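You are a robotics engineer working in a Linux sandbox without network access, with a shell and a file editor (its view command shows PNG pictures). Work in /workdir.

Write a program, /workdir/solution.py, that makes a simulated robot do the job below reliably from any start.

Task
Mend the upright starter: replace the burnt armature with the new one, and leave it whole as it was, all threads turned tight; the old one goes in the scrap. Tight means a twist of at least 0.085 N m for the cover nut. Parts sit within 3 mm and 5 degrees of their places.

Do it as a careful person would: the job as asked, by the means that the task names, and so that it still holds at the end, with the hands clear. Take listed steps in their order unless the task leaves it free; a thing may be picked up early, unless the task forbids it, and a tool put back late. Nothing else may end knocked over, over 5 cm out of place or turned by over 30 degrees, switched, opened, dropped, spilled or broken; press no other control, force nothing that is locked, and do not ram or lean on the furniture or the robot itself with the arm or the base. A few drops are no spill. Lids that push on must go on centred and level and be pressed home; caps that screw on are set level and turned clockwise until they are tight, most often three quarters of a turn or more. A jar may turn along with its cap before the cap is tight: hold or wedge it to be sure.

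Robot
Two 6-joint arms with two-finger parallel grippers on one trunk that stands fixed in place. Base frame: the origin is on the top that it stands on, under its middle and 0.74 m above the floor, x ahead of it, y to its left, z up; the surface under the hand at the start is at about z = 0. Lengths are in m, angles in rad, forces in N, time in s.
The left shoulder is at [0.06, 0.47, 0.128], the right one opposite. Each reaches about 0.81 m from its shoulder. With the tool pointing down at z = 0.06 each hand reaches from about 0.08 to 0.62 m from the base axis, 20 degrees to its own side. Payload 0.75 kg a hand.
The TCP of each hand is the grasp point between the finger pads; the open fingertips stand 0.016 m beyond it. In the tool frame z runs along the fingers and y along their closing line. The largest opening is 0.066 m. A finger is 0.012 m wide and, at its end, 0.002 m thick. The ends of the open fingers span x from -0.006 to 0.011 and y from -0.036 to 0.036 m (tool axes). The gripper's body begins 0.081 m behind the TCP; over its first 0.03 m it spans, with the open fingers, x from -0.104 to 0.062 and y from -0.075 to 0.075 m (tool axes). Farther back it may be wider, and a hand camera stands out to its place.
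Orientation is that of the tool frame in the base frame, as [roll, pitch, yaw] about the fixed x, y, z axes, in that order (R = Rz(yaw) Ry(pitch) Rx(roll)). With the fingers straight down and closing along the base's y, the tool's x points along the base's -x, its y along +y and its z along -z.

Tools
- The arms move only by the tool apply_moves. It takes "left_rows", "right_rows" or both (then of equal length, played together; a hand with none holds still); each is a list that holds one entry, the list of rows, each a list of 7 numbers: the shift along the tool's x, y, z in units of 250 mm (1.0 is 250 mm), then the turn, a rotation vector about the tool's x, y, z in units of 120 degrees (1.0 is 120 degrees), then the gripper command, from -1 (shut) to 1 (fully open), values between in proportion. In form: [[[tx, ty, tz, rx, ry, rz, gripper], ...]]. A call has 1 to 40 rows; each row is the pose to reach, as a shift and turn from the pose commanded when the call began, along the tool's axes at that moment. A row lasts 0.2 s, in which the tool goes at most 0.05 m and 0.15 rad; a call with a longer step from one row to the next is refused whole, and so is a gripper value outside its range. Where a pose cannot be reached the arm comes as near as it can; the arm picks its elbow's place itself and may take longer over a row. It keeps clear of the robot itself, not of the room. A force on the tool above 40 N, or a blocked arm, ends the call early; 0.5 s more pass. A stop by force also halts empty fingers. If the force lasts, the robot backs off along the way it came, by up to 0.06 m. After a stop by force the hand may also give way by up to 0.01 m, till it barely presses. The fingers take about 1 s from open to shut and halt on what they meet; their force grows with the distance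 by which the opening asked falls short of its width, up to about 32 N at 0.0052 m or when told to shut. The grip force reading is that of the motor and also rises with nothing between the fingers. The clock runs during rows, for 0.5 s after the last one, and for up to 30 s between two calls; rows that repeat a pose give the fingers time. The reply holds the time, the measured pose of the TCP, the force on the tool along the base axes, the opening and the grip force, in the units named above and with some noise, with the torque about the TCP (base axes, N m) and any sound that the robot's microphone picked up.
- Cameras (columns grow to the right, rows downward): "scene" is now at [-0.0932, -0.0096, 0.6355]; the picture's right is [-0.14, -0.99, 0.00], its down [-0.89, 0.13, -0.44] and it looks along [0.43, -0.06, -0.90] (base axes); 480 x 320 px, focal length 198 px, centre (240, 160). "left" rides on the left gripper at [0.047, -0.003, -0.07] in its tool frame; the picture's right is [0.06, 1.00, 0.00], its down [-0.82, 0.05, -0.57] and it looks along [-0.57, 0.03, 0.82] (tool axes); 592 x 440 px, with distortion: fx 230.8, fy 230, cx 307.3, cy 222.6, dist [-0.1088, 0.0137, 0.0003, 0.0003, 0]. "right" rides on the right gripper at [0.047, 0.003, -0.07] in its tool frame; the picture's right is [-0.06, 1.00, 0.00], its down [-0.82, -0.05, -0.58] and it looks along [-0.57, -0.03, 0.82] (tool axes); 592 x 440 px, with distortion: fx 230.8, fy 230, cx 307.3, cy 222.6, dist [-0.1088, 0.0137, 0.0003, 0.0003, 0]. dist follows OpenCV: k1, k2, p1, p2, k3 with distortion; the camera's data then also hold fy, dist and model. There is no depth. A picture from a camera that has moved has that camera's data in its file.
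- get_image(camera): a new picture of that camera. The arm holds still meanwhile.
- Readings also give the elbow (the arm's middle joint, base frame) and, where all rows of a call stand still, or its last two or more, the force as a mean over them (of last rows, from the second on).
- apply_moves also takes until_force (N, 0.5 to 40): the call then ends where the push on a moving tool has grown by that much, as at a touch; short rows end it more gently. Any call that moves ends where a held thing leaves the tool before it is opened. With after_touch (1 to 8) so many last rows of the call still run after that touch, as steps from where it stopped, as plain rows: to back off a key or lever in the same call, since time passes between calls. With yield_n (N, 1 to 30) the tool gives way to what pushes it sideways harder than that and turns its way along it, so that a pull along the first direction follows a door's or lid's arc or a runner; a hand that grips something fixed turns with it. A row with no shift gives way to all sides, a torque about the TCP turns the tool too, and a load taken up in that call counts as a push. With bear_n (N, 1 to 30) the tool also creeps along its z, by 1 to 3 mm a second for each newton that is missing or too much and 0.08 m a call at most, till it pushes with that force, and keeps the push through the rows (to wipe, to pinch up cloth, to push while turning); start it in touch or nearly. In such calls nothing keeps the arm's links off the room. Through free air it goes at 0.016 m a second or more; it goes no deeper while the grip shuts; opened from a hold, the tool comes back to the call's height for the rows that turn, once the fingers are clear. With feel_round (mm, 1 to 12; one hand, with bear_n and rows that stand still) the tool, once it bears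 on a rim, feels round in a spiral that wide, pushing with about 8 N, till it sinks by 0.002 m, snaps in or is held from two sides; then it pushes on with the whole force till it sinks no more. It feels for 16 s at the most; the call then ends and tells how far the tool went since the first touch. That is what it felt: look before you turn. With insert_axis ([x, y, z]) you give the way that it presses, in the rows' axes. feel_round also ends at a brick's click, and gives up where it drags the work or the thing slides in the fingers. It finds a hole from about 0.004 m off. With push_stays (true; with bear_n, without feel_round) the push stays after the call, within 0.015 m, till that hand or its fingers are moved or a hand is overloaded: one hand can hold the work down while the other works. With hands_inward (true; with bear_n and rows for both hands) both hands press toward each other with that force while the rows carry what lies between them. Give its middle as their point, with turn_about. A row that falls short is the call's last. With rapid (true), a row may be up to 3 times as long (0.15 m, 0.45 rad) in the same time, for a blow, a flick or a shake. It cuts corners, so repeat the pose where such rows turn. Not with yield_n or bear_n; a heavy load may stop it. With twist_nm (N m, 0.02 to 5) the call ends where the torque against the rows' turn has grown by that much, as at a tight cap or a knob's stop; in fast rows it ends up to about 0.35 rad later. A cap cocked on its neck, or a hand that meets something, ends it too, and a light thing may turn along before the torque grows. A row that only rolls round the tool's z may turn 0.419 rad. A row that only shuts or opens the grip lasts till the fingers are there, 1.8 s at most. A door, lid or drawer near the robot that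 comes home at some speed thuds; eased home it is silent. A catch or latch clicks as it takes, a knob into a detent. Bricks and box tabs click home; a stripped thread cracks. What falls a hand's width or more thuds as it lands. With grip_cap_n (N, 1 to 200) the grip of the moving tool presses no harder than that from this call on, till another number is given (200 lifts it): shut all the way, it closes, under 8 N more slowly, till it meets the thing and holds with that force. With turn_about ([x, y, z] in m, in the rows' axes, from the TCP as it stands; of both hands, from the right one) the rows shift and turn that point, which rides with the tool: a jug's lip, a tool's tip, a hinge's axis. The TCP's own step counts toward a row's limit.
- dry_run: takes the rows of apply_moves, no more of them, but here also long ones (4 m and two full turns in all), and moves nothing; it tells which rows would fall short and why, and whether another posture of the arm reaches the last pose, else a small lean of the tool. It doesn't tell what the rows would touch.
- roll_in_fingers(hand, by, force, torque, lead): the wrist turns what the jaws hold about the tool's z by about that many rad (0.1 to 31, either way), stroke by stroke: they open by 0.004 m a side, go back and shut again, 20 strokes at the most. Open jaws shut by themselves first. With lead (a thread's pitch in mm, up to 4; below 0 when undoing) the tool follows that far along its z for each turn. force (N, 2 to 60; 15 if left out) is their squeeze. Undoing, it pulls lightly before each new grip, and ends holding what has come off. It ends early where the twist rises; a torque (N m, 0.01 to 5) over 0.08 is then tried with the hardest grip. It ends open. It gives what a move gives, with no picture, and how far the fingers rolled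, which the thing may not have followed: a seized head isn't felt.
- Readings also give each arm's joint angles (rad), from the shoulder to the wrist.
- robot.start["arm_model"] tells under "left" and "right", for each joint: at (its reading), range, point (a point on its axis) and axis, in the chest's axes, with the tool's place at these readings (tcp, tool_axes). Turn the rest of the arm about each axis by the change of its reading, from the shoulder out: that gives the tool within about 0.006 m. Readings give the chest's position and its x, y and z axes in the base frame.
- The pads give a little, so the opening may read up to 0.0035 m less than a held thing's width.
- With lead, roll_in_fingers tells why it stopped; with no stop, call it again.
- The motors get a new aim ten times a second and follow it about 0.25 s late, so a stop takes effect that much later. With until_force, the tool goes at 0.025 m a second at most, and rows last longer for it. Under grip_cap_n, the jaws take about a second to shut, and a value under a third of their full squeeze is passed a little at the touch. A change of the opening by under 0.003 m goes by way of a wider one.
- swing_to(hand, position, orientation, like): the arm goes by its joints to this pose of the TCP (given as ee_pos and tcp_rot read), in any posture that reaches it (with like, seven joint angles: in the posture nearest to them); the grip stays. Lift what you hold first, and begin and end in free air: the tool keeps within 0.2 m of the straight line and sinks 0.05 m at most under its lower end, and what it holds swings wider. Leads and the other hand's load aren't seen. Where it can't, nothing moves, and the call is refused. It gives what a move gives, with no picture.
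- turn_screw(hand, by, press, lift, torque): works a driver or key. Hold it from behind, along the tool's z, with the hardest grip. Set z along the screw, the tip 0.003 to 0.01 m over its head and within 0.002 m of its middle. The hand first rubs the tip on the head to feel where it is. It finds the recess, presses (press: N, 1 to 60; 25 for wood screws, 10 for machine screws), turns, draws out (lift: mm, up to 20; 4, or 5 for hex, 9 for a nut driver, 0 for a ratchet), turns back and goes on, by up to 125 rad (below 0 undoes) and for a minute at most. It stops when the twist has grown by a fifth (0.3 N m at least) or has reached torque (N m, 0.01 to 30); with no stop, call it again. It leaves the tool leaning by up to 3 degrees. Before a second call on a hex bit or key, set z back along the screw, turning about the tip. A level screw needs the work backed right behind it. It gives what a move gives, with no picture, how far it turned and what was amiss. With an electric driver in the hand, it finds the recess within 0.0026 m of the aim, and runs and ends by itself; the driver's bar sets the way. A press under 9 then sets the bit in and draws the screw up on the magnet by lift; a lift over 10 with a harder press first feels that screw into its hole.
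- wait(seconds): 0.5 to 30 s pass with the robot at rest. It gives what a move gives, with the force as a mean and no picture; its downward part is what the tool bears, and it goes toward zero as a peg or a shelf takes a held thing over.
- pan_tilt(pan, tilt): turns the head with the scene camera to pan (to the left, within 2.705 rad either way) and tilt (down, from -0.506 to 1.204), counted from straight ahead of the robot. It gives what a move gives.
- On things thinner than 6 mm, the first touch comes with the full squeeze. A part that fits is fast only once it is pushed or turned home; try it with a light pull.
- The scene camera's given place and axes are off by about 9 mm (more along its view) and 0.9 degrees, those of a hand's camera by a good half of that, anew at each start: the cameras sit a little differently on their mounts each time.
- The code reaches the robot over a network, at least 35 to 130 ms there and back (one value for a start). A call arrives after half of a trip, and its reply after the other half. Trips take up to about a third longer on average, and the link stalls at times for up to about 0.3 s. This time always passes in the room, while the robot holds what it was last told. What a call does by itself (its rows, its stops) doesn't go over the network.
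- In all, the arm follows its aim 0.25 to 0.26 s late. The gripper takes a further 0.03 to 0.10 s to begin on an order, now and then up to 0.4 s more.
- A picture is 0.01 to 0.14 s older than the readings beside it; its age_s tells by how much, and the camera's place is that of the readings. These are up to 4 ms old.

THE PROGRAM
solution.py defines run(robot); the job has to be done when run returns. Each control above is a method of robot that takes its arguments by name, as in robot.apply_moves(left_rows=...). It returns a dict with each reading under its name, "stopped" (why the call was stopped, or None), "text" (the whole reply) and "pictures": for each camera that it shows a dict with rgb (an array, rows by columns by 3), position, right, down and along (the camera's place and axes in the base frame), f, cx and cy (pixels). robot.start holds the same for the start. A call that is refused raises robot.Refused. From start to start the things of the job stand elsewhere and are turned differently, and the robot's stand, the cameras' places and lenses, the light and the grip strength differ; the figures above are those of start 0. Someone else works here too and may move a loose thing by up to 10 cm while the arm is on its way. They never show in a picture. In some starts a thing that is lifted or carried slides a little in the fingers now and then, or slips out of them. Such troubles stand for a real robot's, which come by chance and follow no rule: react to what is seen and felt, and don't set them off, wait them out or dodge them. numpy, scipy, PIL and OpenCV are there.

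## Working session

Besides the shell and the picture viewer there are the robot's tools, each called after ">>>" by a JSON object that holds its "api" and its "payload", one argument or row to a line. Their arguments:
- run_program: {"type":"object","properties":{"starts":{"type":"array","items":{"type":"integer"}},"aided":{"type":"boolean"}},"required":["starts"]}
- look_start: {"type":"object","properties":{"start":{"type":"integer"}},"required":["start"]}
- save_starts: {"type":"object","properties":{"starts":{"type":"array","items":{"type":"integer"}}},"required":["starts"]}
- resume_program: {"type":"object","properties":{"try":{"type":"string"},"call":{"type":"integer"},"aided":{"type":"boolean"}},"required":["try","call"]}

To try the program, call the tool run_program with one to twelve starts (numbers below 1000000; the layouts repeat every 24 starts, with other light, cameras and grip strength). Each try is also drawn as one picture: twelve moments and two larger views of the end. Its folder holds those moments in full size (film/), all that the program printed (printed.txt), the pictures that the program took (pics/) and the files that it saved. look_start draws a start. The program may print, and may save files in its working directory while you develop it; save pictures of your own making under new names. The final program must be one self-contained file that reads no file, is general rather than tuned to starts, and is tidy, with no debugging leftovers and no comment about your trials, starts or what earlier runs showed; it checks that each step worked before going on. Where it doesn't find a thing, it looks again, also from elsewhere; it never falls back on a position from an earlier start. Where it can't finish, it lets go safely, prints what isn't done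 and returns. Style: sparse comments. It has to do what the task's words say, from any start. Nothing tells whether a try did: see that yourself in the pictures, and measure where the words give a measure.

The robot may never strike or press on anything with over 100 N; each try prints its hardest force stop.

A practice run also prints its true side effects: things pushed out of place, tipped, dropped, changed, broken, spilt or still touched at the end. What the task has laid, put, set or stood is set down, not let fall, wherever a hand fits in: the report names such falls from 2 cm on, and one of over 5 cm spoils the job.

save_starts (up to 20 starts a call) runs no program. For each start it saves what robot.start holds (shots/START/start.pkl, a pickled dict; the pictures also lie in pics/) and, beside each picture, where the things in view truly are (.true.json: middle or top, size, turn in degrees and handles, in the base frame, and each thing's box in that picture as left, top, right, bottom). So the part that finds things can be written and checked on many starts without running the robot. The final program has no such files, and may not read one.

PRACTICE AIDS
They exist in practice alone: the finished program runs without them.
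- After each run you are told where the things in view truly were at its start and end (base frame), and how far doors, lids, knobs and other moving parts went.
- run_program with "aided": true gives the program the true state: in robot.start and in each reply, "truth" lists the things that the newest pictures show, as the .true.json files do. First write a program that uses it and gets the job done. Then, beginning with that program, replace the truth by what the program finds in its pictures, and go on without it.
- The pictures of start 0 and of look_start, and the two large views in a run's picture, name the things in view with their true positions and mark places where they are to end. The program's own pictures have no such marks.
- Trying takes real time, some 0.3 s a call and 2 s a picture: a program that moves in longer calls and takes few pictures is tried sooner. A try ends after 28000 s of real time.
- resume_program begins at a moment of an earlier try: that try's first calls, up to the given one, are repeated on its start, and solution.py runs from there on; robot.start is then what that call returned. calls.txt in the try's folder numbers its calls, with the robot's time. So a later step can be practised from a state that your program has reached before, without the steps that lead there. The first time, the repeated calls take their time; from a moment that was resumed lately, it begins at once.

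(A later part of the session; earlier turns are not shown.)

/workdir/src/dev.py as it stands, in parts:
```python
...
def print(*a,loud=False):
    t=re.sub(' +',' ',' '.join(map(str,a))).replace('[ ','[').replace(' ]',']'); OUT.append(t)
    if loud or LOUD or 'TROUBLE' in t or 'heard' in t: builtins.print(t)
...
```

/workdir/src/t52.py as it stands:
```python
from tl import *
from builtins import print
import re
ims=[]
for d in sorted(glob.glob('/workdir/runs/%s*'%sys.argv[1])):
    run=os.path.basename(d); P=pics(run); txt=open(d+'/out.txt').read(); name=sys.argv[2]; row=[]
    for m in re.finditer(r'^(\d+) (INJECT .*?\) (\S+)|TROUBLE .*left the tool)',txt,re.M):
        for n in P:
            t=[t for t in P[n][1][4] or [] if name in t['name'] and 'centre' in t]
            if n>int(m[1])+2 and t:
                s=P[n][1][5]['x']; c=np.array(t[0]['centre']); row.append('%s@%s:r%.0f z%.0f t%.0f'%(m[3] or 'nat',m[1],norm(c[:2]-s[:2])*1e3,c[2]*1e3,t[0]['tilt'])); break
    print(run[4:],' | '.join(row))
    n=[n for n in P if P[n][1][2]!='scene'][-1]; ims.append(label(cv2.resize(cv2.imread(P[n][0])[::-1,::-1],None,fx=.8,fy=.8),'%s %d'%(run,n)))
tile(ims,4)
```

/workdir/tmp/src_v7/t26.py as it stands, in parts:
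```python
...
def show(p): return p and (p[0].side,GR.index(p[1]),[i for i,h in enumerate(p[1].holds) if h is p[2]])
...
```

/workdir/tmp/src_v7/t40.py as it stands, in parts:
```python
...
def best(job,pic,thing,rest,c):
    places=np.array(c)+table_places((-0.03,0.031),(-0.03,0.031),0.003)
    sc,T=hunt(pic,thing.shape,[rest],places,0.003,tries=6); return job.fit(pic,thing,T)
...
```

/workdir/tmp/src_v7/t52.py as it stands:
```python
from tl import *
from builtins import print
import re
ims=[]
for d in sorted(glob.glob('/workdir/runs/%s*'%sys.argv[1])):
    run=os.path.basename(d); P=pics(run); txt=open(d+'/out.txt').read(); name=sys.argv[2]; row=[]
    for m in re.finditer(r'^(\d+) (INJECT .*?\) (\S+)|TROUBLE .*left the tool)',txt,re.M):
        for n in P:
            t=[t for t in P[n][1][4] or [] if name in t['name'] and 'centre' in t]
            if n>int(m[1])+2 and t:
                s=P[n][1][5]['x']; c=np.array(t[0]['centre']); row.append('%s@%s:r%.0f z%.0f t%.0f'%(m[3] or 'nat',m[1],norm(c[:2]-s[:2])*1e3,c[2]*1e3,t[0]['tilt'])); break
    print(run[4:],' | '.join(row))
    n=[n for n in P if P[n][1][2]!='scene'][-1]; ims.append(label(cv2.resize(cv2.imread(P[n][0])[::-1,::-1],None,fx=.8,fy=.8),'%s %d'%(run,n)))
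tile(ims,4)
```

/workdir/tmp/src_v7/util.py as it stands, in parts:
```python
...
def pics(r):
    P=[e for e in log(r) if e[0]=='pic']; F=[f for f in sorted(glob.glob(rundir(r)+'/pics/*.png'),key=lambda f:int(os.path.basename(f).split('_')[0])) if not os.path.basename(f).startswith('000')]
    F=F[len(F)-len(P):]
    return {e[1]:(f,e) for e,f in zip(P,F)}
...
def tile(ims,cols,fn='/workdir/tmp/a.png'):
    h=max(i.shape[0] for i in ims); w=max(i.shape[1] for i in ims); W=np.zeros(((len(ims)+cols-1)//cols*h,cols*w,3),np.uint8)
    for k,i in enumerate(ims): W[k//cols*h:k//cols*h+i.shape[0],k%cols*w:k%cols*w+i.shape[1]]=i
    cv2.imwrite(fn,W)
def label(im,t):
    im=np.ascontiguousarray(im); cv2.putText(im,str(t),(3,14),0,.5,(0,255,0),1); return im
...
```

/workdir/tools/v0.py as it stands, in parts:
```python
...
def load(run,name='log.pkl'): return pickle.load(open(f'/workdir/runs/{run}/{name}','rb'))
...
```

>>> {"api": "run_program", "payload": {
  "starts": [48,49,50,51,52,53,54,55],
  "aided": true
}}

```text
start 48: the program ran to its end; ended at 1580 s after 628 calls; force stops 0; side effects: st cap was dropped, not set down; picture: runs/029_start48/film.png
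truly, at the start (base frame, m): starter housing middle [0.208, 0.123, 0.079], turned -69.0 degrees; starter can middle [0.208, 0.123, 0.086], turned -69.0 degrees; new armature middle [0.35, 0.058, 0.018], turned 170.0 degrees; brush plate middle [0.208, 0.123, 0.118], turned -69.0 degrees; starter end cover middle [0.208, 0.123, 0.134], turned -69.0 degrees; cover nut middle [0.196, 0.155, 0.152], turned -69.0 degrees; cover nut middle [0.221, 0.09, 0.152], turned -69.0 degrees; scrap top [0.275, -0.336, 0.004], turned -81.0 degrees; armature block middle [0.193, -0.132, 0.02], turned -69.0 degrees; starter leaflet middle [0.48, 0.024, 0.133], turned -89.0 degrees; pressure plate middle [0.363, 0.435, 0.032], turned -80.0 degrees; steel plate middle [0.223, 0.435, 0.021], turned -94.0 degrees; scrap tray middle [0.275, -0.336, 0.018], turned -81.0 degrees; ribbed plate rest middle [0.293, 0.505, 0.01], turned -90.0 degrees
truly, at the end (base frame, m): starter housing middle [0.208, 0.123, 0.079], turned -69.0 degrees; starter can middle [0.208, 0.123, 0.086], turned -69.0 degrees; new armature middle [0.35, 0.058, 0.018], turned 170.0 degrees; brush plate middle [0.208, 0.123, 0.118], turned -69.0 degrees; starter end cover middle [0.208, 0.123, 0.134], turned 111.0 degrees; cover nut middle [0.08, 0.139, 0.007], turned 59.0 degrees; cover nut middle [0.12, 0.038, 0.007], turned 28.0 degrees; scrap top [0.275, -0.336, 0.004], turned -81.0 degrees; pressure plate middle [0.363, 0.435, 0.032], turned -80.0 degrees; steel plate middle [0.223, 0.435, 0.021], turned -94.0 degrees; ribbed plate rest middle [0.293, 0.505, 0.01], turned -90.0 degrees; steel plate middle [0.363, 0.575, 0.021], turned -78.0 degrees; scrap tray middle [0.275, -0.336, 0.018], turned -81.0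 degrees; steel plate middle [0.223, 0.575, 0.021], turned -83.0 degrees
301 the left arm finds no free way
DONE

start 49: the program ran to its end; ended at 2137 s after 833 calls; force stops 0; side effects: st cap was dropped, not set down; picture: runs/029_start49/film.png
truly, at the start (base frame, m): starter housing middle [0.34, -0.01, 0.079], turned -75.0 degrees; starter can middle [0.34, -0.01, 0.086], turned -75.0 degrees; new armature middle [0.137, -0.053, 0.018], turned 46.0 degrees; brush plate middle [0.34, -0.01, 0.118], turned -75.0 degrees; starter end cover middle [0.34, -0.01, 0.134], turned -75.0 degrees; cover nut middle [0.331, 0.024, 0.152], turned -75.0 degrees; cover nut middle [0.349, -0.044, 0.152], turned -75.0 degrees; scrap top [0.246, -0.384, 0.004], turned -78.0 degrees; armature block middle [0.22, -0.192, 0.02], turned -107.0 degrees; starter leaflet middle [0.593, -0.009, 0.133], turned -92.0 degrees; scrap tray middle [0.246, -0.384, 0.018], turned -78.0 degrees; steel plate middle [0.273, 0.385, 0.021], turned -94.0 degrees; pressure plate middle [0.413, 0.385, 0.032], turned -80.0 degrees
truly, at the end (base frame, m): starter housing middle [0.34, -0.01, 0.079], turned -75.0 degrees; starter can middle [0.34, -0.009, 0.086], turned -75.0 degrees; new armature middle [0.116, -0.076, 0.018], turned -134.0 degrees; brush plate middle [0.34, -0.009, 0.118], turned -75.0 degrees; starter end cover middle [0.34, -0.009, 0.134], turned 105.0 degrees; cover nut middle [0.231, -0.055, 0.007], turned 24.0 degrees; cover nut middle [0.199, 0.068, 0.007], turned -170.0 degrees; burnt armature middle [0.34, -0.01, 0.085], turned -75.0 degrees; scrap top [0.246, -0.384, 0.004], turned -78.0 degrees; steel plate middle [0.273, 0.385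, 0.021], turned -94.0 degrees; pressure plate middle [0.413, 0.385, 0.032], turned -80.0 degrees; steel plate middle [0.273, 0.525, 0.021], turned -83.0 degrees; ribbed plate rest middle [0.343, 0.455, 0.01], turned -90.0 degrees; steel plate middle [0.413, 0.525, 0.021], turned -78.0 degrees; scrap tray middle [0.246, -0.384, 0.018], turned -78.0 degrees; clutch basket middle [0.278, 0.71, 0.048], turned -90.0 degrees
546 the end cover isn't found
DONE

start 50: the program ran to its end; ended at 818 s after 342 calls; force stops 0; side effects: none; picture: runs/029_start50/film.png
truly, at the start (base frame, m): starter housing middle [0.313, 0.008, 0.079], turned -101.0 degrees; starter can middle [0.313, 0.008, 0.086], turned -101.0 degrees; new armature middle [0.144, -0.057, 0.018], turned 138.0 degrees; brush plate middle [0.313, 0.008, 0.118], turned -101.0 degrees; starter end cover middle [0.313, 0.008, 0.134], turned -101.0 degrees; cover nut middle [0.32, 0.042, 0.152], turned -101.0 degrees; cover nut middle [0.307, -0.027, 0.152], turned -101.0 degrees; scrap top [0.139, -0.241, 0.004], turned -79.0 degrees; armature block middle [0.331, -0.171, 0.02], turned -79.0 degrees; scrap tray middle [0.139, -0.241, 0.018], turned -79.0 degrees; starter leaflet middle [0.573, -0.004, 0.133], turned -78.0 degrees; steel plate middle [0.273, 0.385, 0.021], turned -94.0 degrees; pressure plate middle [0.413, 0.385, 0.032], turned -80.0 degrees
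truly, at the end (base frame, m): starter housing middle [0.313, 0.008, 0.079], turned -101.0 degrees; starter can middle [0.313, 0.009, 0.086], turned -101.0 degrees; new armature middle [0.11, -0.043, 0.018], turned -27.0 degrees; brush plate middle [0.314, 0.007, 0.118], turned -101.0 degrees; starter end cover middle [0.103, 0.241, 0.026], turned 130.0 degrees; cover nut middle [0.38, 0.137, 0.007], turned 149.0 degrees; cover nut middle [0.194, 0.031, 0.007], turned 126.0 degrees; burnt armature middle [0.313, 0.008, 0.085], turned -100.0 degrees; scrap top [0.139, -0.241, 0.004], turned -79.0 degrees; steel plate middle [0.273, 0.385, 0.021], turned -94.0 degrees; pressure plate middle [0.413, 0.385, 0.032], turned -80.0 degrees; steel plate middle [0.273, 0.525, 0.021], turned -83.0 degrees; ribbed plate rest middle [0.343, 0.455, 0.01], turned -90.0 degrees; steel plate middle [0.413, 0.525, 0.021], turned -78.0 degrees; clutch basket middle [0.278, 0.71, 0.048], turned -90.0 degrees; armature block middle [0.331, -0.171, 0.02], turned -79.0 degrees
328 no hand can move the end cover
332 no hand can move the end cover
336 no hand can move the end cover
FAILED no hand can move the end cover

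start 51: the program ran to its end; ended at 2013 s after 701 calls; force stops 0; side effects: st cap on the floor; st cap was dropped, not set down; picture: runs/029_start51/film.png
truly, at the start (base frame, m): starter housing middle [0.334, 0.027, 0.079], turned -90.0 degrees; starter can middle [0.334, 0.027, 0.086], turned -90.0 degrees; new armature middle [0.124, -0.129, 0.018], turned 168.0 degrees; brush plate middle [0.334, 0.027, 0.118], turned -90.0 degrees; starter end cover middle [0.334, 0.027, 0.134], turned -90.0 degrees; cover nut middle [0.333, 0.062, 0.152], turned -90.0 degrees; cover nut middle [0.334, -0.008, 0.152], turned -90.0 degrees; scrap top [0.207, -0.302, 0.004], turned -110.0 degrees; armature block middle [0.34, -0.139, 0.02], turned -90.0 degrees; scrap tray middle [0.207, -0.302, 0.018], turned -110.0 degrees; starter leaflet middle [0.592, -0.116, 0.133], turned -102.0 degrees; steel plate middle [0.273, 0.385, 0.021], turned -94.0 degrees; pressure plate middle [0.413, 0.385, 0.032], turned -80.0 degrees
truly, at the end (base frame, m): starter housing middle [0.334, 0.027, 0.079], turned -90.0 degrees; starter can middle [0.334, 0.027, 0.086], turned -91.0 degrees; new armature middle [0.124, -0.129, 0.018], turned 168.0 degrees; brush plate middle [0.334, 0.026, 0.118], turned -91.0 degrees; cover nut middle [0.221, -0.019, 0.007], turned 149.0 degrees; burnt armature middle [0.334, 0.027, 0.085], turned -89.0 degrees; scrap top [0.207, -0.302, 0.004], turned -110.0 degrees; steel plate middle [0.273, 0.385, 0.021], turned -94.0 degrees; pressure plate middle [0.413, 0.385, 0.032], turned -80.0 degrees; steel plate middle [0.273, 0.525, 0.021], turned -83.0 degrees; ribbed plate rest middle [0.343, 0.455, 0.01], turned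 -90.0 degrees; steel plate middle [0.413, 0.525, 0.021], turned -78.0 degrees; scrap tray middle [0.207, -0.302, 0.018], turned -110.0 degrees; clutch basket middle [0.278, 0.71, 0.048], turned -90.0 degrees
614 the end cover isn't found
676 the end cover isn't found
695 no hand can move the end cover
FAILED no hand can move the end cover

start 52: the program ran to its end; ended at 2731 s after 910 calls; force stops 0; side effects: st cap on the floor; st cap was dropped, not set down; picture: runs/029_start52/film.png
truly, at the start (base frame, m): starter housing middle [0.331, -0.016, 0.079], turned -89.0 degrees; starter can middle [0.331, -0.016, 0.086], turned -89.0 degrees; new armature middle [0.212, -0.016, 0.018], turned 159.0 degrees; brush plate middle [0.331, -0.016, 0.118], turned -89.0 degrees; starter end cover middle [0.331, -0.016, 0.134], turned -89.0 degrees; cover nut middle [0.331, 0.019, 0.152], turned -89.0 degrees; cover nut middle [0.332, -0.051, 0.152], turned -89.0 degrees; scrap top [0.373, -0.351, 0.004], turned -73.0 degrees; steel plate middle [0.413, 0.525, 0.021], turned -78.0 degrees; pressure plate middle [0.413, 0.385, 0.032], turned -80.0 degrees; ribbed plate rest middle [0.343, 0.455, 0.01], turned -90.0 degrees; armature block middle [0.184, -0.183, 0.02], turned -79.0 degrees; steel plate middle [0.273, 0.525, 0.021], turned -83.0 degrees; steel plate middle [0.273, 0.385, 0.021], turned -94.0 degrees; scrap tray middle [0.373, -0.351, 0.018], turned -73.0 degrees; spring and bolt board middle [0.432, 0.71, 0.013], turned -90.0 degrees
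truly, at the end (base frame, m): starter housing middle [0.331, -0.016, 0.079], turned -89.0 degrees; starter can middle [0.331, -0.016, 0.086], turned -88.0 degrees; new armature middle [0.212, -0.016, 0.018], turned 159.0 degrees; brush plate middle [0.332, -0.016, 0.118], turned -90.0 degrees; cover nut middle [0.457, 0.099, 0.007], turned 150.0 degrees; cover nut middle [0.461, -0.14, 0.007], turned 0.0 degrees; burnt armature middle [0.332, -0.016, 0.085], turned -91.0 degrees; scrap top [0.375, -0.351, 0.004], turned -74.0 degrees; steel plate middle [0.273, 0.385, 0.021], turned -94.0 degrees; pressure plate middle [0.413, 0.385, 0.032], turned -80.0 degrees; steel plate middle [0.273, 0.525, 0.021], turned -83.0 degrees; ribbed plate rest middle [0.343, 0.455, 0.01], turned -90.0 degrees; steel plate middle [0.413, 0.525, 0.021], turned -78.0 degrees; scrap tray middle [0.375, -0.351, 0.018], turned -74.0 degrees; clutch basket middle [0.278, 0.71, 0.048], turned -90.0 degrees
765 no hand can move the end cover
832 no hand can move the end cover
904 the end cover isn't found
FAILED the end cover isn't found

start 53: the program ran to its end; ended at 1399 s after 551 calls; force stops 3, the hardest at 44 N; side effects: st cap was dropped, not set down; picture: runs/029_start53/film.png
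truly, at the start (base frame, m): starter housing middle [0.2, 0.008, 0.079], turned -91.0 degrees; starter can middle [0.2, 0.008, 0.086], turned -91.0 degrees; new armature middle [0.07, -0.127, 0.018], turned 109.0 degrees; brush plate middle [0.2, 0.008, 0.118], turned -91.0 degrees; starter end cover middle [0.2, 0.008, 0.134], turned -91.0 degrees; cover nut middle [0.201, 0.043, 0.152], turned -91.0 degrees; cover nut middle [0.2, -0.027, 0.152], turned -91.0 degrees; scrap top [0.28, -0.367, 0.004], turned -66.0 degrees; steel plate middle [0.363, 0.475, 0.021], turned -78.0 degrees; pressure plate middle [0.363, 0.335, 0.032], turned -80.0 degrees; scrap tray middle [0.28, -0.367, 0.018], turned -66.0 degrees; ribbed plate rest middle [0.293, 0.405, 0.01], turned -90.0 degrees; armature block middle [0.226, -0.16, 0.02], turned -95.0 degrees; steel plate middle [0.223, 0.475, 0.021], turned -83.0 degrees; clutch leaflet middle [0.579, 0.66, 0.133], turned -90.0 degrees; spring and bolt board middle [0.382, 0.66, 0.013], turned -90.0 degrees
truly, at the end (base frame, m): starter housing middle [0.2, 0.008, 0.079], turned -91.0 degrees; starter can middle [0.201, 0.007, 0.086], turned -91.0 degrees; new armature middle [0.07, -0.127, 0.018], turned 109.0 degrees; brush plate middle [0.201, 0.007, 0.118], turned -91.0 degrees; starter end cover middle [0.138, 0.164, 0.017], turned -121.0 degrees; cover nut middle [0.077, 0.081, 0.007], turned 89.0 degrees; burnt armature middle [0.2, 0.008, 0.085], turned -91.0 degrees; scrap top [0.28, -0.367, 0.004], turned -66.0 degrees; steel plate middle [0.363, 0.475, 0.021], turned -78.0 degrees; pressure plate middle [0.363, 0.335, 0.032], turned -80.0 degrees; steel plate middle [0.223, 0.474, 0.021], turned -83.0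 degrees; ribbed plate rest middle [0.293, 0.405, 0.01], turned -90.0 degrees; scrap tray middle [0.28, -0.367, 0.018], turned -66.0 degrees; steel plate middle [0.223, 0.33, 0.021], turned -92.0 degrees; clutch basket middle [0.228, 0.66, 0.048], turned -90.0 degrees; spring and bolt board middle [0.382, 0.66, 0.013], turned -90.0 degrees
523 the left arm was stopped in row 3 (left hand): the force on the tool passed its limit at 41 N (the readings are from after the stop)
535 the left arm was stopped in row 4 (left hand): the force on the tool passed its limit at 44 N (the readings are from after the stop)
545 the left arm was stopped in row 10 (left hand): the force on the tool passed its limit at 40 N (the readings are from after the stop)
FAILED the left arm was stopped in row 10 (left hand): the force on the tool passed its limit at 40 N (the readings are from after the stop)

start 54: the program ran to its end; ended at 1589 s after 694 calls; force stops 0; side effects: st cap was dropped, not set down; picture: runs/029_start54/film.png
truly, at the start (base frame, m): starter housing middle [0.348, 0.058, 0.079], turned -113.0 degrees; starter can middle [0.348, 0.058, 0.086], turned -113.0 degrees; new armature middle [0.436, -0.093, 0.018], turned 154.0 degrees; brush plate middle [0.348, 0.058, 0.118], turned -113.0 degrees; starter end cover middle [0.348, 0.058, 0.134], turned -113.0 degrees; cover nut middle [0.362, 0.09, 0.152], turned -113.0 degrees; cover nut middle [0.334, 0.026, 0.152], turned -113.0 degrees; scrap top [0.274, -0.356, 0.004], turned -120.0 degrees; armature block middle [0.238, -0.171, 0.02], turned -81.0 degrees; starter leaflet middle [0.56, -0.133, 0.133], turned -87.0 degrees; scrap tray middle [0.274, -0.356, 0.018], turned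 -120.0 degrees; steel plate middle [0.273, 0.385, 0.021], turned -94.0 degrees; pressure plate middle [0.413, 0.385, 0.032], turned -80.0 degrees
truly, at the end (base frame, m): starter housing middle [0.348, 0.058, 0.079], turned -113.0 degrees; starter can middle [0.348, 0.058, 0.086], turned -113.0 degrees; new armature middle [0.436, -0.093, 0.018], turned 154.0 degrees; brush plate middle [0.348, 0.059, 0.118], turned -113.0 degrees; starter end cover middle [0.348, 0.058, 0.134], turned 67.0 degrees; cover nut middle [0.448, 0.175, 0.007], turned 89.0 degrees; cover nut middle [0.245, -0.043, 0.007], turned 59.0 degrees; scrap top [0.274, -0.356, 0.004], turned -120.0 degrees; steel plate middle [0.273, 0.385, 0.021], turned -94.0 degrees; pressure plate middle [0.413, 0.385, 0.032], turned -80.0 degrees; steel plate middle [0.273, 0.525, 0.021], turned -83.0 degrees; ribbed plate rest middle [0.343, 0.455, 0.01], turned -90.0 degrees; steel plate middle [0.413, 0.525, 0.021], turned -78.0 degrees; scrap tray middle [0.274, -0.356, 0.018], turned -120.0 degrees; clutch basket middle [0.278, 0.71, 0.048], turned -90.0 degrees
DONE

start 55: the program ran to its end; ended at 1395 s after 476 calls; force stops 0; side effects: none; picture: runs/029_start55/film.png
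truly, at the start (base frame, m): starter housing middle [0.345, -0.008, 0.079], turned -79.0 degrees; starter can middle [0.345, -0.008, 0.086], turned -79.0 degrees; new armature middle [0.169, 0.087, 0.018], turned -149.0 degrees; brush plate middle [0.345, -0.008, 0.118], turned -79.0 degrees; starter end cover middle [0.345, -0.008, 0.134], turned -79.0 degrees; cover nut middle [0.338, 0.026, 0.152], turned -79.0 degrees; cover nut middle [0.352, -0.043, 0.152], turned -79.0 degrees; scrap top [0.35, -0.311, 0.004], turned -121.0 degrees; armature block middle [0.217, -0.112, 0.02], turned -94.0 degrees; scrap tray middle [0.35, -0.311, 0.018], turned -121.0 degrees; starter leaflet middle [0.598, 0.047, 0.133], turned -97.0 degrees; steel plate middle [0.273, 0.385, 0.021], turned -94.0 degrees; pressure plate middle [0.413, 0.385, 0.032], turned -80.0 degrees
truly, at the end (base frame, m): starter housing middle [0.345, -0.008, 0.079], turned -79.0 degrees; starter can middle [0.345, -0.008, 0.086], turned -79.0 degrees; new armature middle [0.169, 0.087, 0.018], turned -149.0 degrees; brush plate middle [0.345, -0.008, 0.118], turned -79.0 degrees; starter end cover middle [0.247, -0.03, 0.027], turned -50.0 degrees; cover nut middle [0.441, 0.115, 0.007], turned -151.0 degrees; cover nut middle [0.401, -0.141, 0.007], turned 119.0 degrees; burnt armature middle [0.345, -0.008, 0.085], turned -79.0 degrees; scrap top [0.35, -0.311, 0.004], turned -121.0 degrees; steel plate middle [0.273, 0.385, 0.021], turned -94.0 degrees; pressure plate middle [0.413, 0.385, 0.032], turned -80.0 degrees; steel plate middle [0.273, 0.525, 0.021], turned -83.0 degrees; ribbed plate rest middle [0.343, 0.455, 0.01], turned -90.0 degrees; steel plate middle [0.413, 0.525,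 0.021], turned -78.0 degrees; scrap tray middle [0.35, -0.311, 0.018], turned -121.0 degrees; clutch basket middle [0.278, 0.71, 0.048], turned -90.0 degrees
338 the end cover isn't found
404 the end cover isn't found
470 the end cover isn't found
FAILED the end cover isn't found
```

```bash
cd /workdir/src; python t52.py 029 "end cover" | cut -c1-220; for r in 48 49 50 51 52 53 55; do echo == $r; grep -h "TROUBLE\|TEXT\|STOPPED" /workdir/runs/029_start$r/out.txt | grep -v injected | cut -c1-110 | tr '\n' '|'; echo; done
```

```text
start48 0.87@190:r32 z146 t2 | 0.75@257:r254 z17 t180 | 0.66@381:r252 z17 t0 | 0.66@491:r230 z17 t180 | 0.89@592:r33 z146 t9
start49 0.55@258:r150 z17 t0 | 0.66@335:r302 z17 t180 | 0.74@478:r115 z18 t171 | 0.82@678:r88 z27 t27 | 0.84@758:r114 z17 t0
start50 0.5@240:r125 z17 t0 | 0.89@316:r313 z26 t90
start51 0.6@251:r110 z23 t14 | 0.67@319:r339 z17 t180 | 0.6@450:r103 z18 t165 | 0.82@553:r1034 z-723 t180
start52 0.83@273:r28 z131 t51 | 0.84@361:r165 z27 t87 | 0.8@470:r338 z17 t180 | 0.79@586:r291 z17 t0 | 0.83@695:r1409 z-714 t90
start53 0.52@220:r190 z17 t180 | 0.6@333:r87 z26 t25 | 0.59@419:r86 z26 t25 | 0.85@485:r94 z20 t167
start54 0.88@215:r242 z17 t0 | 0.74@320:r17 z130 t48 | 0.64@447:r99 z17 t180 | 0.76@555:r112 z17 t180 | 0.55@648:r139 z17 t0
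start55 0.64@272:r101 z27 t124
== 48
301 TROUBLE the left arm finds no free way|382 TEXT heard: thud|492 TEXT heard: thud|
== 49
259 TEXT heard: thud|336 TEXT heard: thud|479 TEXT heard: thud|546 TROUBLE the end cover isn't found|679 TEXT heard: thud|759 TEXT heard: thud|
== 50
241 TEXT heard: thud|317 TEXT heard: thud|328 TROUBLE no hand can move the end cover|332 TROUBLE no hand can move the end cover|336 TROUBLE no hand can move the end cover|
== 51
252 TEXT heard: thud|320 TEXT heard: thud|451 TEXT heard: thud|554 TEXT heard: thud|555 TEXT heard: thud, thud|614 TROUBLE the end cover isn't found|676 TROUBLE the end cover isn't found|695 TROUBLE no hand can move the end cover|
== 52
362 TEXT heard: thud|471 TEXT heard: thud|587 TEXT heard: thud|696 TEXT heard: thud|697 TEXT heard: thud, thud|765 TROUBLE no hand can move the end cover|832 TROUBLE no hand can move the end cover|904 TROUBLE the end cover isn't found|
== 53
221 TEXT heard: thud|334 TEXT heard: thud|420 TEXT heard: thud|486 TEXT heard: thud|522 STOPPED stopped in row 3 (left hand): the force on the tool passed its limit at 41 N (the readings are fro|523 TROUBLE the left arm was stopped in row 3 (left hand): the force on the tool passed its limit at 41 N (the|534 STOPPED stopped in row 4 (left hand): the force on the tool passed its limit at 44 N (the readings are fro|535 TROUBLE the left arm was stopped in row 4 (left hand): the force on the tool passed its limit at 44 N (the|544 STOPPED stopped in row 10 (left hand): the force on the tool passed its limit at 40 N (the readings are fr|545 TROUBLE the left arm was stopped in row 10 (left hand): the force on the tool passed its limit at 40 N (th|
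== 55
273 TEXT heard: thud|338 TROUBLE the end cover isn't found|404 TROUBLE the end cover isn't found|470 TROUBLE the end cover isn't found|
```

```bash
cd /workdir/src; show(){ awk -v a=$2 -v b=$3 '$1>=a && $1<=b' /workdir/runs/029_start$1/out.txt | cut -c1-140 | grep -v "learn"; }; echo == 53; show 53 487 535 | awk '{k=$1" "$2} /spot/{if($5>best[k]){best[k]=$5; l[k]=$0}; if(!(k in o)){o[k]=++n; key[n]=k}; next} {key[++n]="x"n; l["x"n]=$0} END{for(i=1;i<=n;i++)print l[key[i]]}'; python - <<'E'
from util import *
ims=[]
for r,ns in (('029_start53',(497,523)),('029_start55',(281,286)),('029_start50',(322,328)),('029_start49',(485,500))):
    P=pics(r); N=[n for n in P if ns[0]<=n<=ns[1] and any('end cover' in t['name'] for t in P[n][1][4] or [])]; print(r,N)
    for n in (N[-5:] if '53' in r else N[:3] if '55' in r else N[-2:]):
        f,e=P[n]; im=cv2.imread(f)[::-1,::-1]; ims.append(label(cv2.resize(im,None,fx=.8,fy=.8),'%s %d'%(r[4:],n)))
        print(r,n,[(np.round(t['centre'],3).tolist(),t['yaw'],t['tilt']) for t in e[4] if 'end cover' in t['name'] and 'centre' in t])
tile(ims,4)
E
```

```text
== 53

492 spot end cover 0.57 m 68 [-4.1 36.93 55.49] [-9.09 11.67 -3.32] 0.36 0.23
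495 spot end cover 0.37 m 0 [-0.05 -0.14 -0.04] [0.1 0.11 -0.25] 0.72 0.01

500 spot end cover 0.66 m 3 [2.3 1.79 2.16] [-13.4 -0.18 -0.87] 0.70 -0.97
502 spot end cover 0.74 m 1 [-1.95 -0.37 -0.45] [0.23 0.3 -0.15] 0.85 -0.97
504 spot end cover 0.49 m 2 [2.86 -0.64 1.04] [0.4 0.18 0.05] 0.59 -0.97

505 round end cover l z 38.3 err [-0. -0.3 0.8] [0.2 -0.4 0.] F [-1.8, 1.6, -0.3] Tz 0.05 op 0.066
506 pinched l z 39.2 F [-1.3, 1.1, 0.2] Tz -0.1 op 0.0511
507 lifted l z 70.7 err [1.4 0.6 -1.] [0.1 0. 0.3] F [3.3, -1.0, -3.4] Tz -0.08 op 0.0511
508 held end cover 0.51 m 1 [1.38 0.05 0.65] [0.12 0.82 -0.36]
508 held end cover 0.51 m 0 [1.38 0.04 0.66] [0.09 0.83 -0.35]
510 held end cover 0.48 m 0 [0.02 -0.02 0.24] [-0.14 0.33 0.1]
510 held end cover 0.48 m 0 [0.02 -0.02 0.24] [-0.11 0.34 0.09]
512 lower l z 33.8 err [-0. 0.9 -1.6] [0.5 0.1 -0.] F [1.8, -0.3, 3.1] Tz -0.07 op 0.0511
517 spot end cover 0.52 m 0 [0.01 0.02 0.03] [0. 0.03 -0.02] 0.46 -1.00
520 spot end cover 0.67 m 0 [-0.02 0.02 0.01] [-0.11 -0.16 0.04] 0.77 -1.00

522 STOPPED stopped in row 3 (left hand): the force on the tool passed its limit at 41 N (the readings are from after the 
528 spot cover nut 0.84 m 1 [3.29 -1.35 1.99] [6.57 -4.83 -0.24] 0.71 -0.99
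531 spot end cover 0.60 m 0 [-0.02 0.02 0.02] [-0.07 -0.13 0.01] 0.78 -1.00

534 STOPPED stopped in row 4 (left hand): the force on the tool passed its limit at 44 N (the readings are from after the 
029_start53 [498, 500, 502, 504, 508, 510, 517, 520]
029_start53 504 [([0.182, 0.099, 0.02], -111.0, 167)]
029_start53 508 [([0.183, 0.1, 0.052], -110.0, 167)]
029_start53 510 [([0.14, 0.163, 0.052], -121.0, 179)]
029_start53 517 [([0.138, 0.164, 0.017], -121.0, 180)]
029_start53 520 [([0.138, 0.164, 0.017], -121.0, 180)]
029_start55 [281, 283, 285]
029_start55 281 [([0.247, -0.03, 0.027], -50.0, 124)]
029_start55 283 [([0.247, -0.03, 0.027], -50.0, 124)]
029_start55 285 [([0.247, -0.03, 0.027], -50.0, 124)]
029_start50 [322, 324, 326, 328]
029_start50 326 [([0.103, 0.241, 0.026], 130.0, 90)]
029_start50 328 [([0.103, 0.241, 0.026], 130.0, 90)]
029_start49 [485, 487, 490, 493, 496, 499]
029_start49 496 [([0.234, 0.032, 0.018], -155.0, 171)]
029_start49 499 [([0.234, 0.032, 0.018], -155.0, 171)]
```

View /workdir/tmp/a.png

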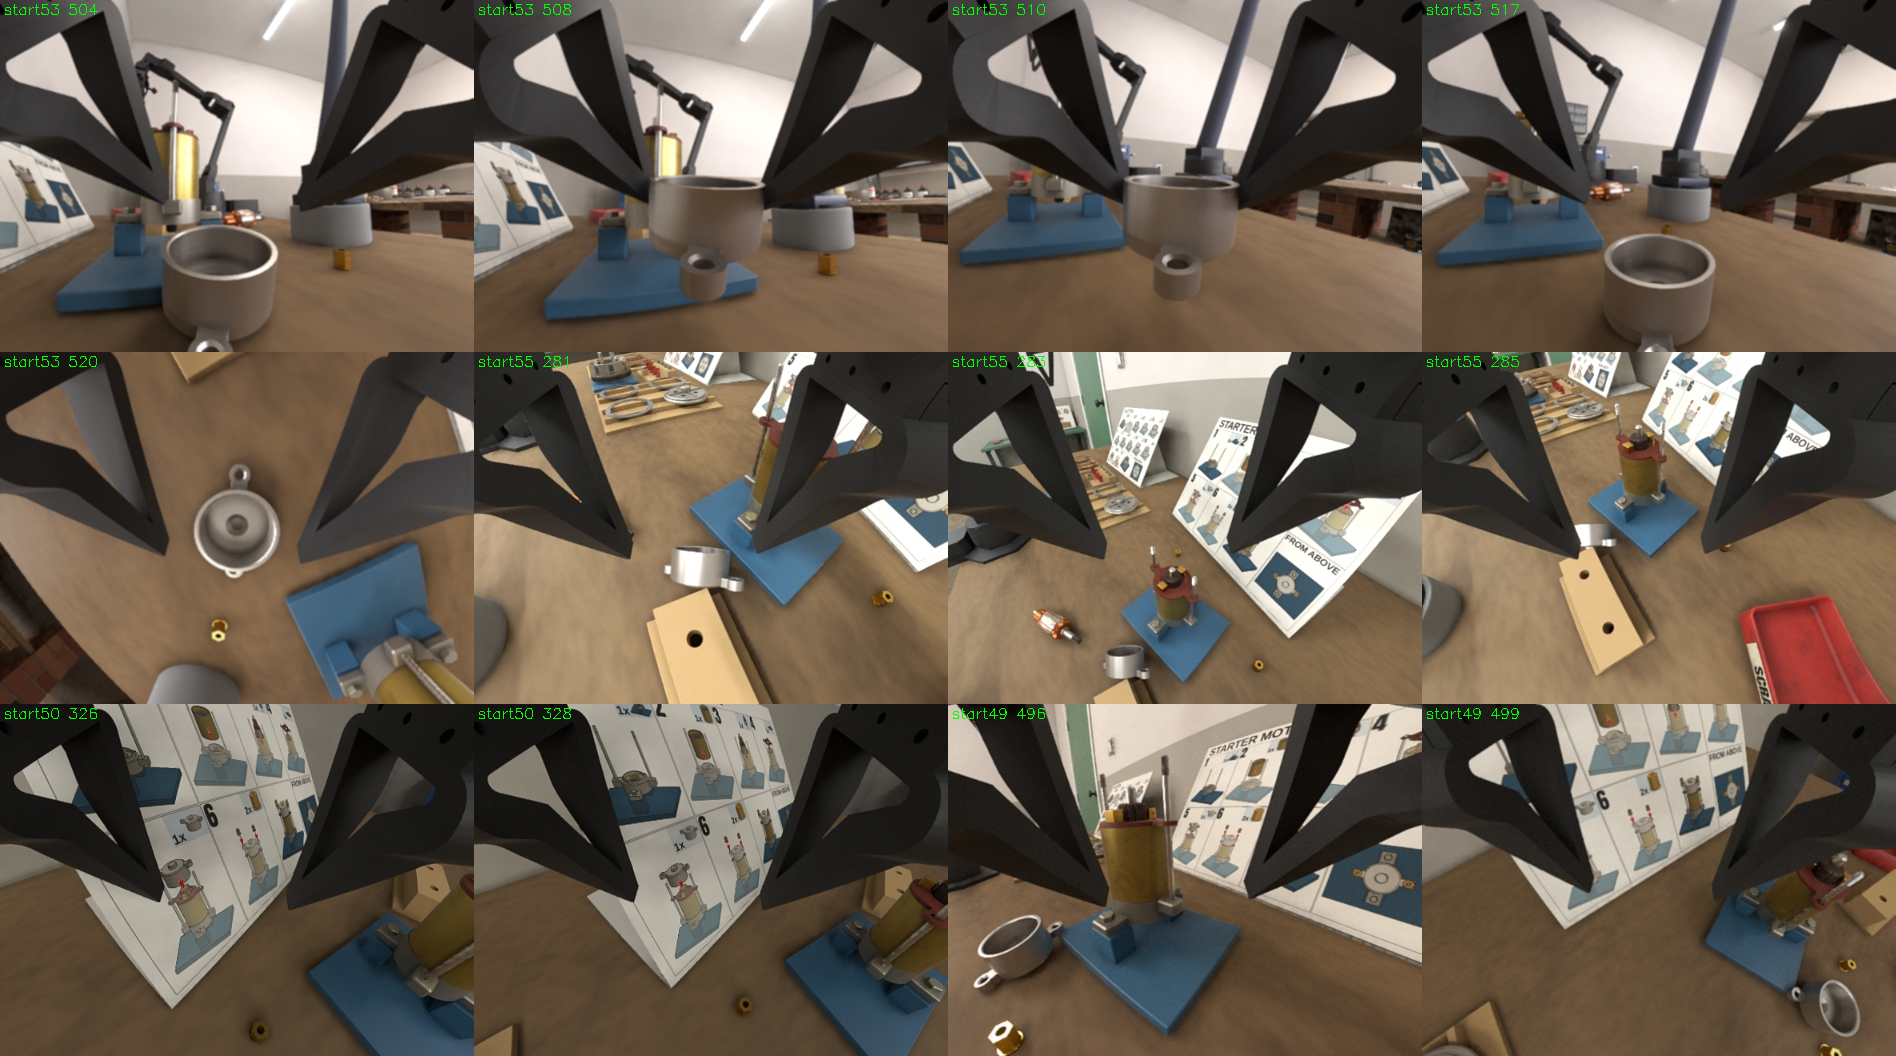

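```bash
cd /workdir/src; cat > show.sh <<'E'
#!/bin/bash
# show.sh run start from to : log with only the best spot line per call
awk -v a=$3 -v b=$4 '$1>=a && $1<=b' /workdir/runs/$1_start$2/out.txt | cut -c1-130 | grep -v "learn\| lower" | awk '/ spot /{k=$1$3$4; s=($5+0>0||$5=="0.00")?$5:$4; if(!(k in o)){o[k]=++n; key[n]=k; best[k]=-1}; if(s>best[k]){best[k]=s; l[k]=$0}; next} {key[++n]="x"n; l["x"n]=$0} END{for(i=1;i<=n;i++)print l[key[i]]}'
E
chmod +x show.sh; echo 55; ./show.sh 029 55 272 292; echo 49; ./show.sh 029 49 478 504;./show.sh 029 49 546 560; echo 50; ./show.sh 029 50 316 328; echo 48; ./show.sh 029 48 290 310; python - <<'E'
import json,glob
for k in (0,1,5):
    for t in json.load(open(glob.glob('/workdir/shots/%d/pics/*scene*.true.json'%k)[0])):
        if 'centre' in t and t['centre'][1]>.28: print(k,t['name'],t['centre'],t.get('size'))
E
```

```text
55

272 INJECT (2, 'in') 0.64 [260.98 -38.89 157.24]
273 TEXT heard: thud
274 TROUBLE injected
281 spot end cover 0.29 m 7 [8.67 1.39 -2.89] [0.02 0.02 9.48] 0.73 -1.00
283 spot end cover 0.57 m 23 [8.75 -12.57 27.57] [13.26 29.42 -27.49] -0.20 0.52

287 spot end cover 0.33 m 7 [-2.62 3.45 -4.9] [0.27 -0.31 0.04] 0.75 0.02

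49

478 INJECT (2, 'in') 0.74 [290.18 73.42 313.15]
479 TEXT heard: thud
480 TROUBLE injected
487 spot end cover 0.36 m 3 [-0.14 -0.11 -0.06] [0.1 -0.63 0.56] 0.69 -1.00
490 spot end cover 0.48 m 31 [-7.75 -2.61 -34.64] [-44.73 -1.26 -31.41] 0.40 0.41

496 spot end cover 0.14 m 21 [19.25 18.92 13.71] [-5.57 39.57 -6.54] -0.46 -0.55

502 spot end cover 0.22 m 4 [1.93 14.72 -1.6] [0.03 0.1 0.12] 0.54 -0.01

546 spot end cover 0.21 m 30 [-19.38 13.34 -0.85] [-1.08 1.05 -10.55] 0.56 0.03

551 spot cover nut 0.78 m 0 [1.65 -1.5 0.02] [-0.03 0.03 -0.01] 0.31 1.00
551 spot end cover 0.41 m 15 [4.69 -23.77 -0.1] [-0.22 0.95 3.01] -0.19 -0.03

555 spot end cover 0.58 m 3 [0.42 4.65 4.99] [0.99 -8.44 3.39] 0.68 -0.99
557 spot end cover 0.61 m 1 [-0.29 0.82 -1.45] [0.02 -0.08 0.17] 0.75 -0.99
50

316 INJECT (2, 'in') 0.89 [306.66 20.83 196.35]
317 TEXT heard: thud
322 spot end cover 0.39 m 27 [6.1 -30.23 30.78] [26.19 -36. 7.37] -0.25 -0.24

326 spot end cover 0.60 m 28 [23.25 16.92 -22.98] [-8.27 20.39 -11.74] 0.39 0.17
328 spot leaflet 0.61 m 7 [2.1 -0.35 -2.39] [-0.11 0.95 0.44] 0.77 1.00
328 spot cover nut 0.78 m 0 [-0.09 -1.13 -0.42] [-0.02 0.09 0.01] 0.95 1.00
328 spot end cover 0.69 m 20 [33.66 -9.73 8.17] [-2.3 6.49 -6.19] 0.24 0.23

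48

290 held end cover 0.45 m 5 [-0.4 -0.15 0.02] [0.4 -3.79 -2.69]
290 held end cover 0.74 m 11 [1.53 -0.26 1.04] [0.84 -18.97 -4.43]
301 spot end cover 0.84 m 0 [-0.53 0.4 0.05] [-0.03 -0.02 -0.14] 0.72 -1.00

305 spot cover nut 0.73 m 0 [-0.35 -2.29 -0.67] [-0. -0.03 -0.] 0.67 1.00
305 spot end cover 0.67 m 0 [-1.36 -0.62 0.25] [-1.23 -0.52 -0.47] 0.71 -1.00
308 spot end cover 0.68 m 1 [1.38 -1.85 1.92] [-0.05 -0.04 0.36] 0.75 -1.00
```

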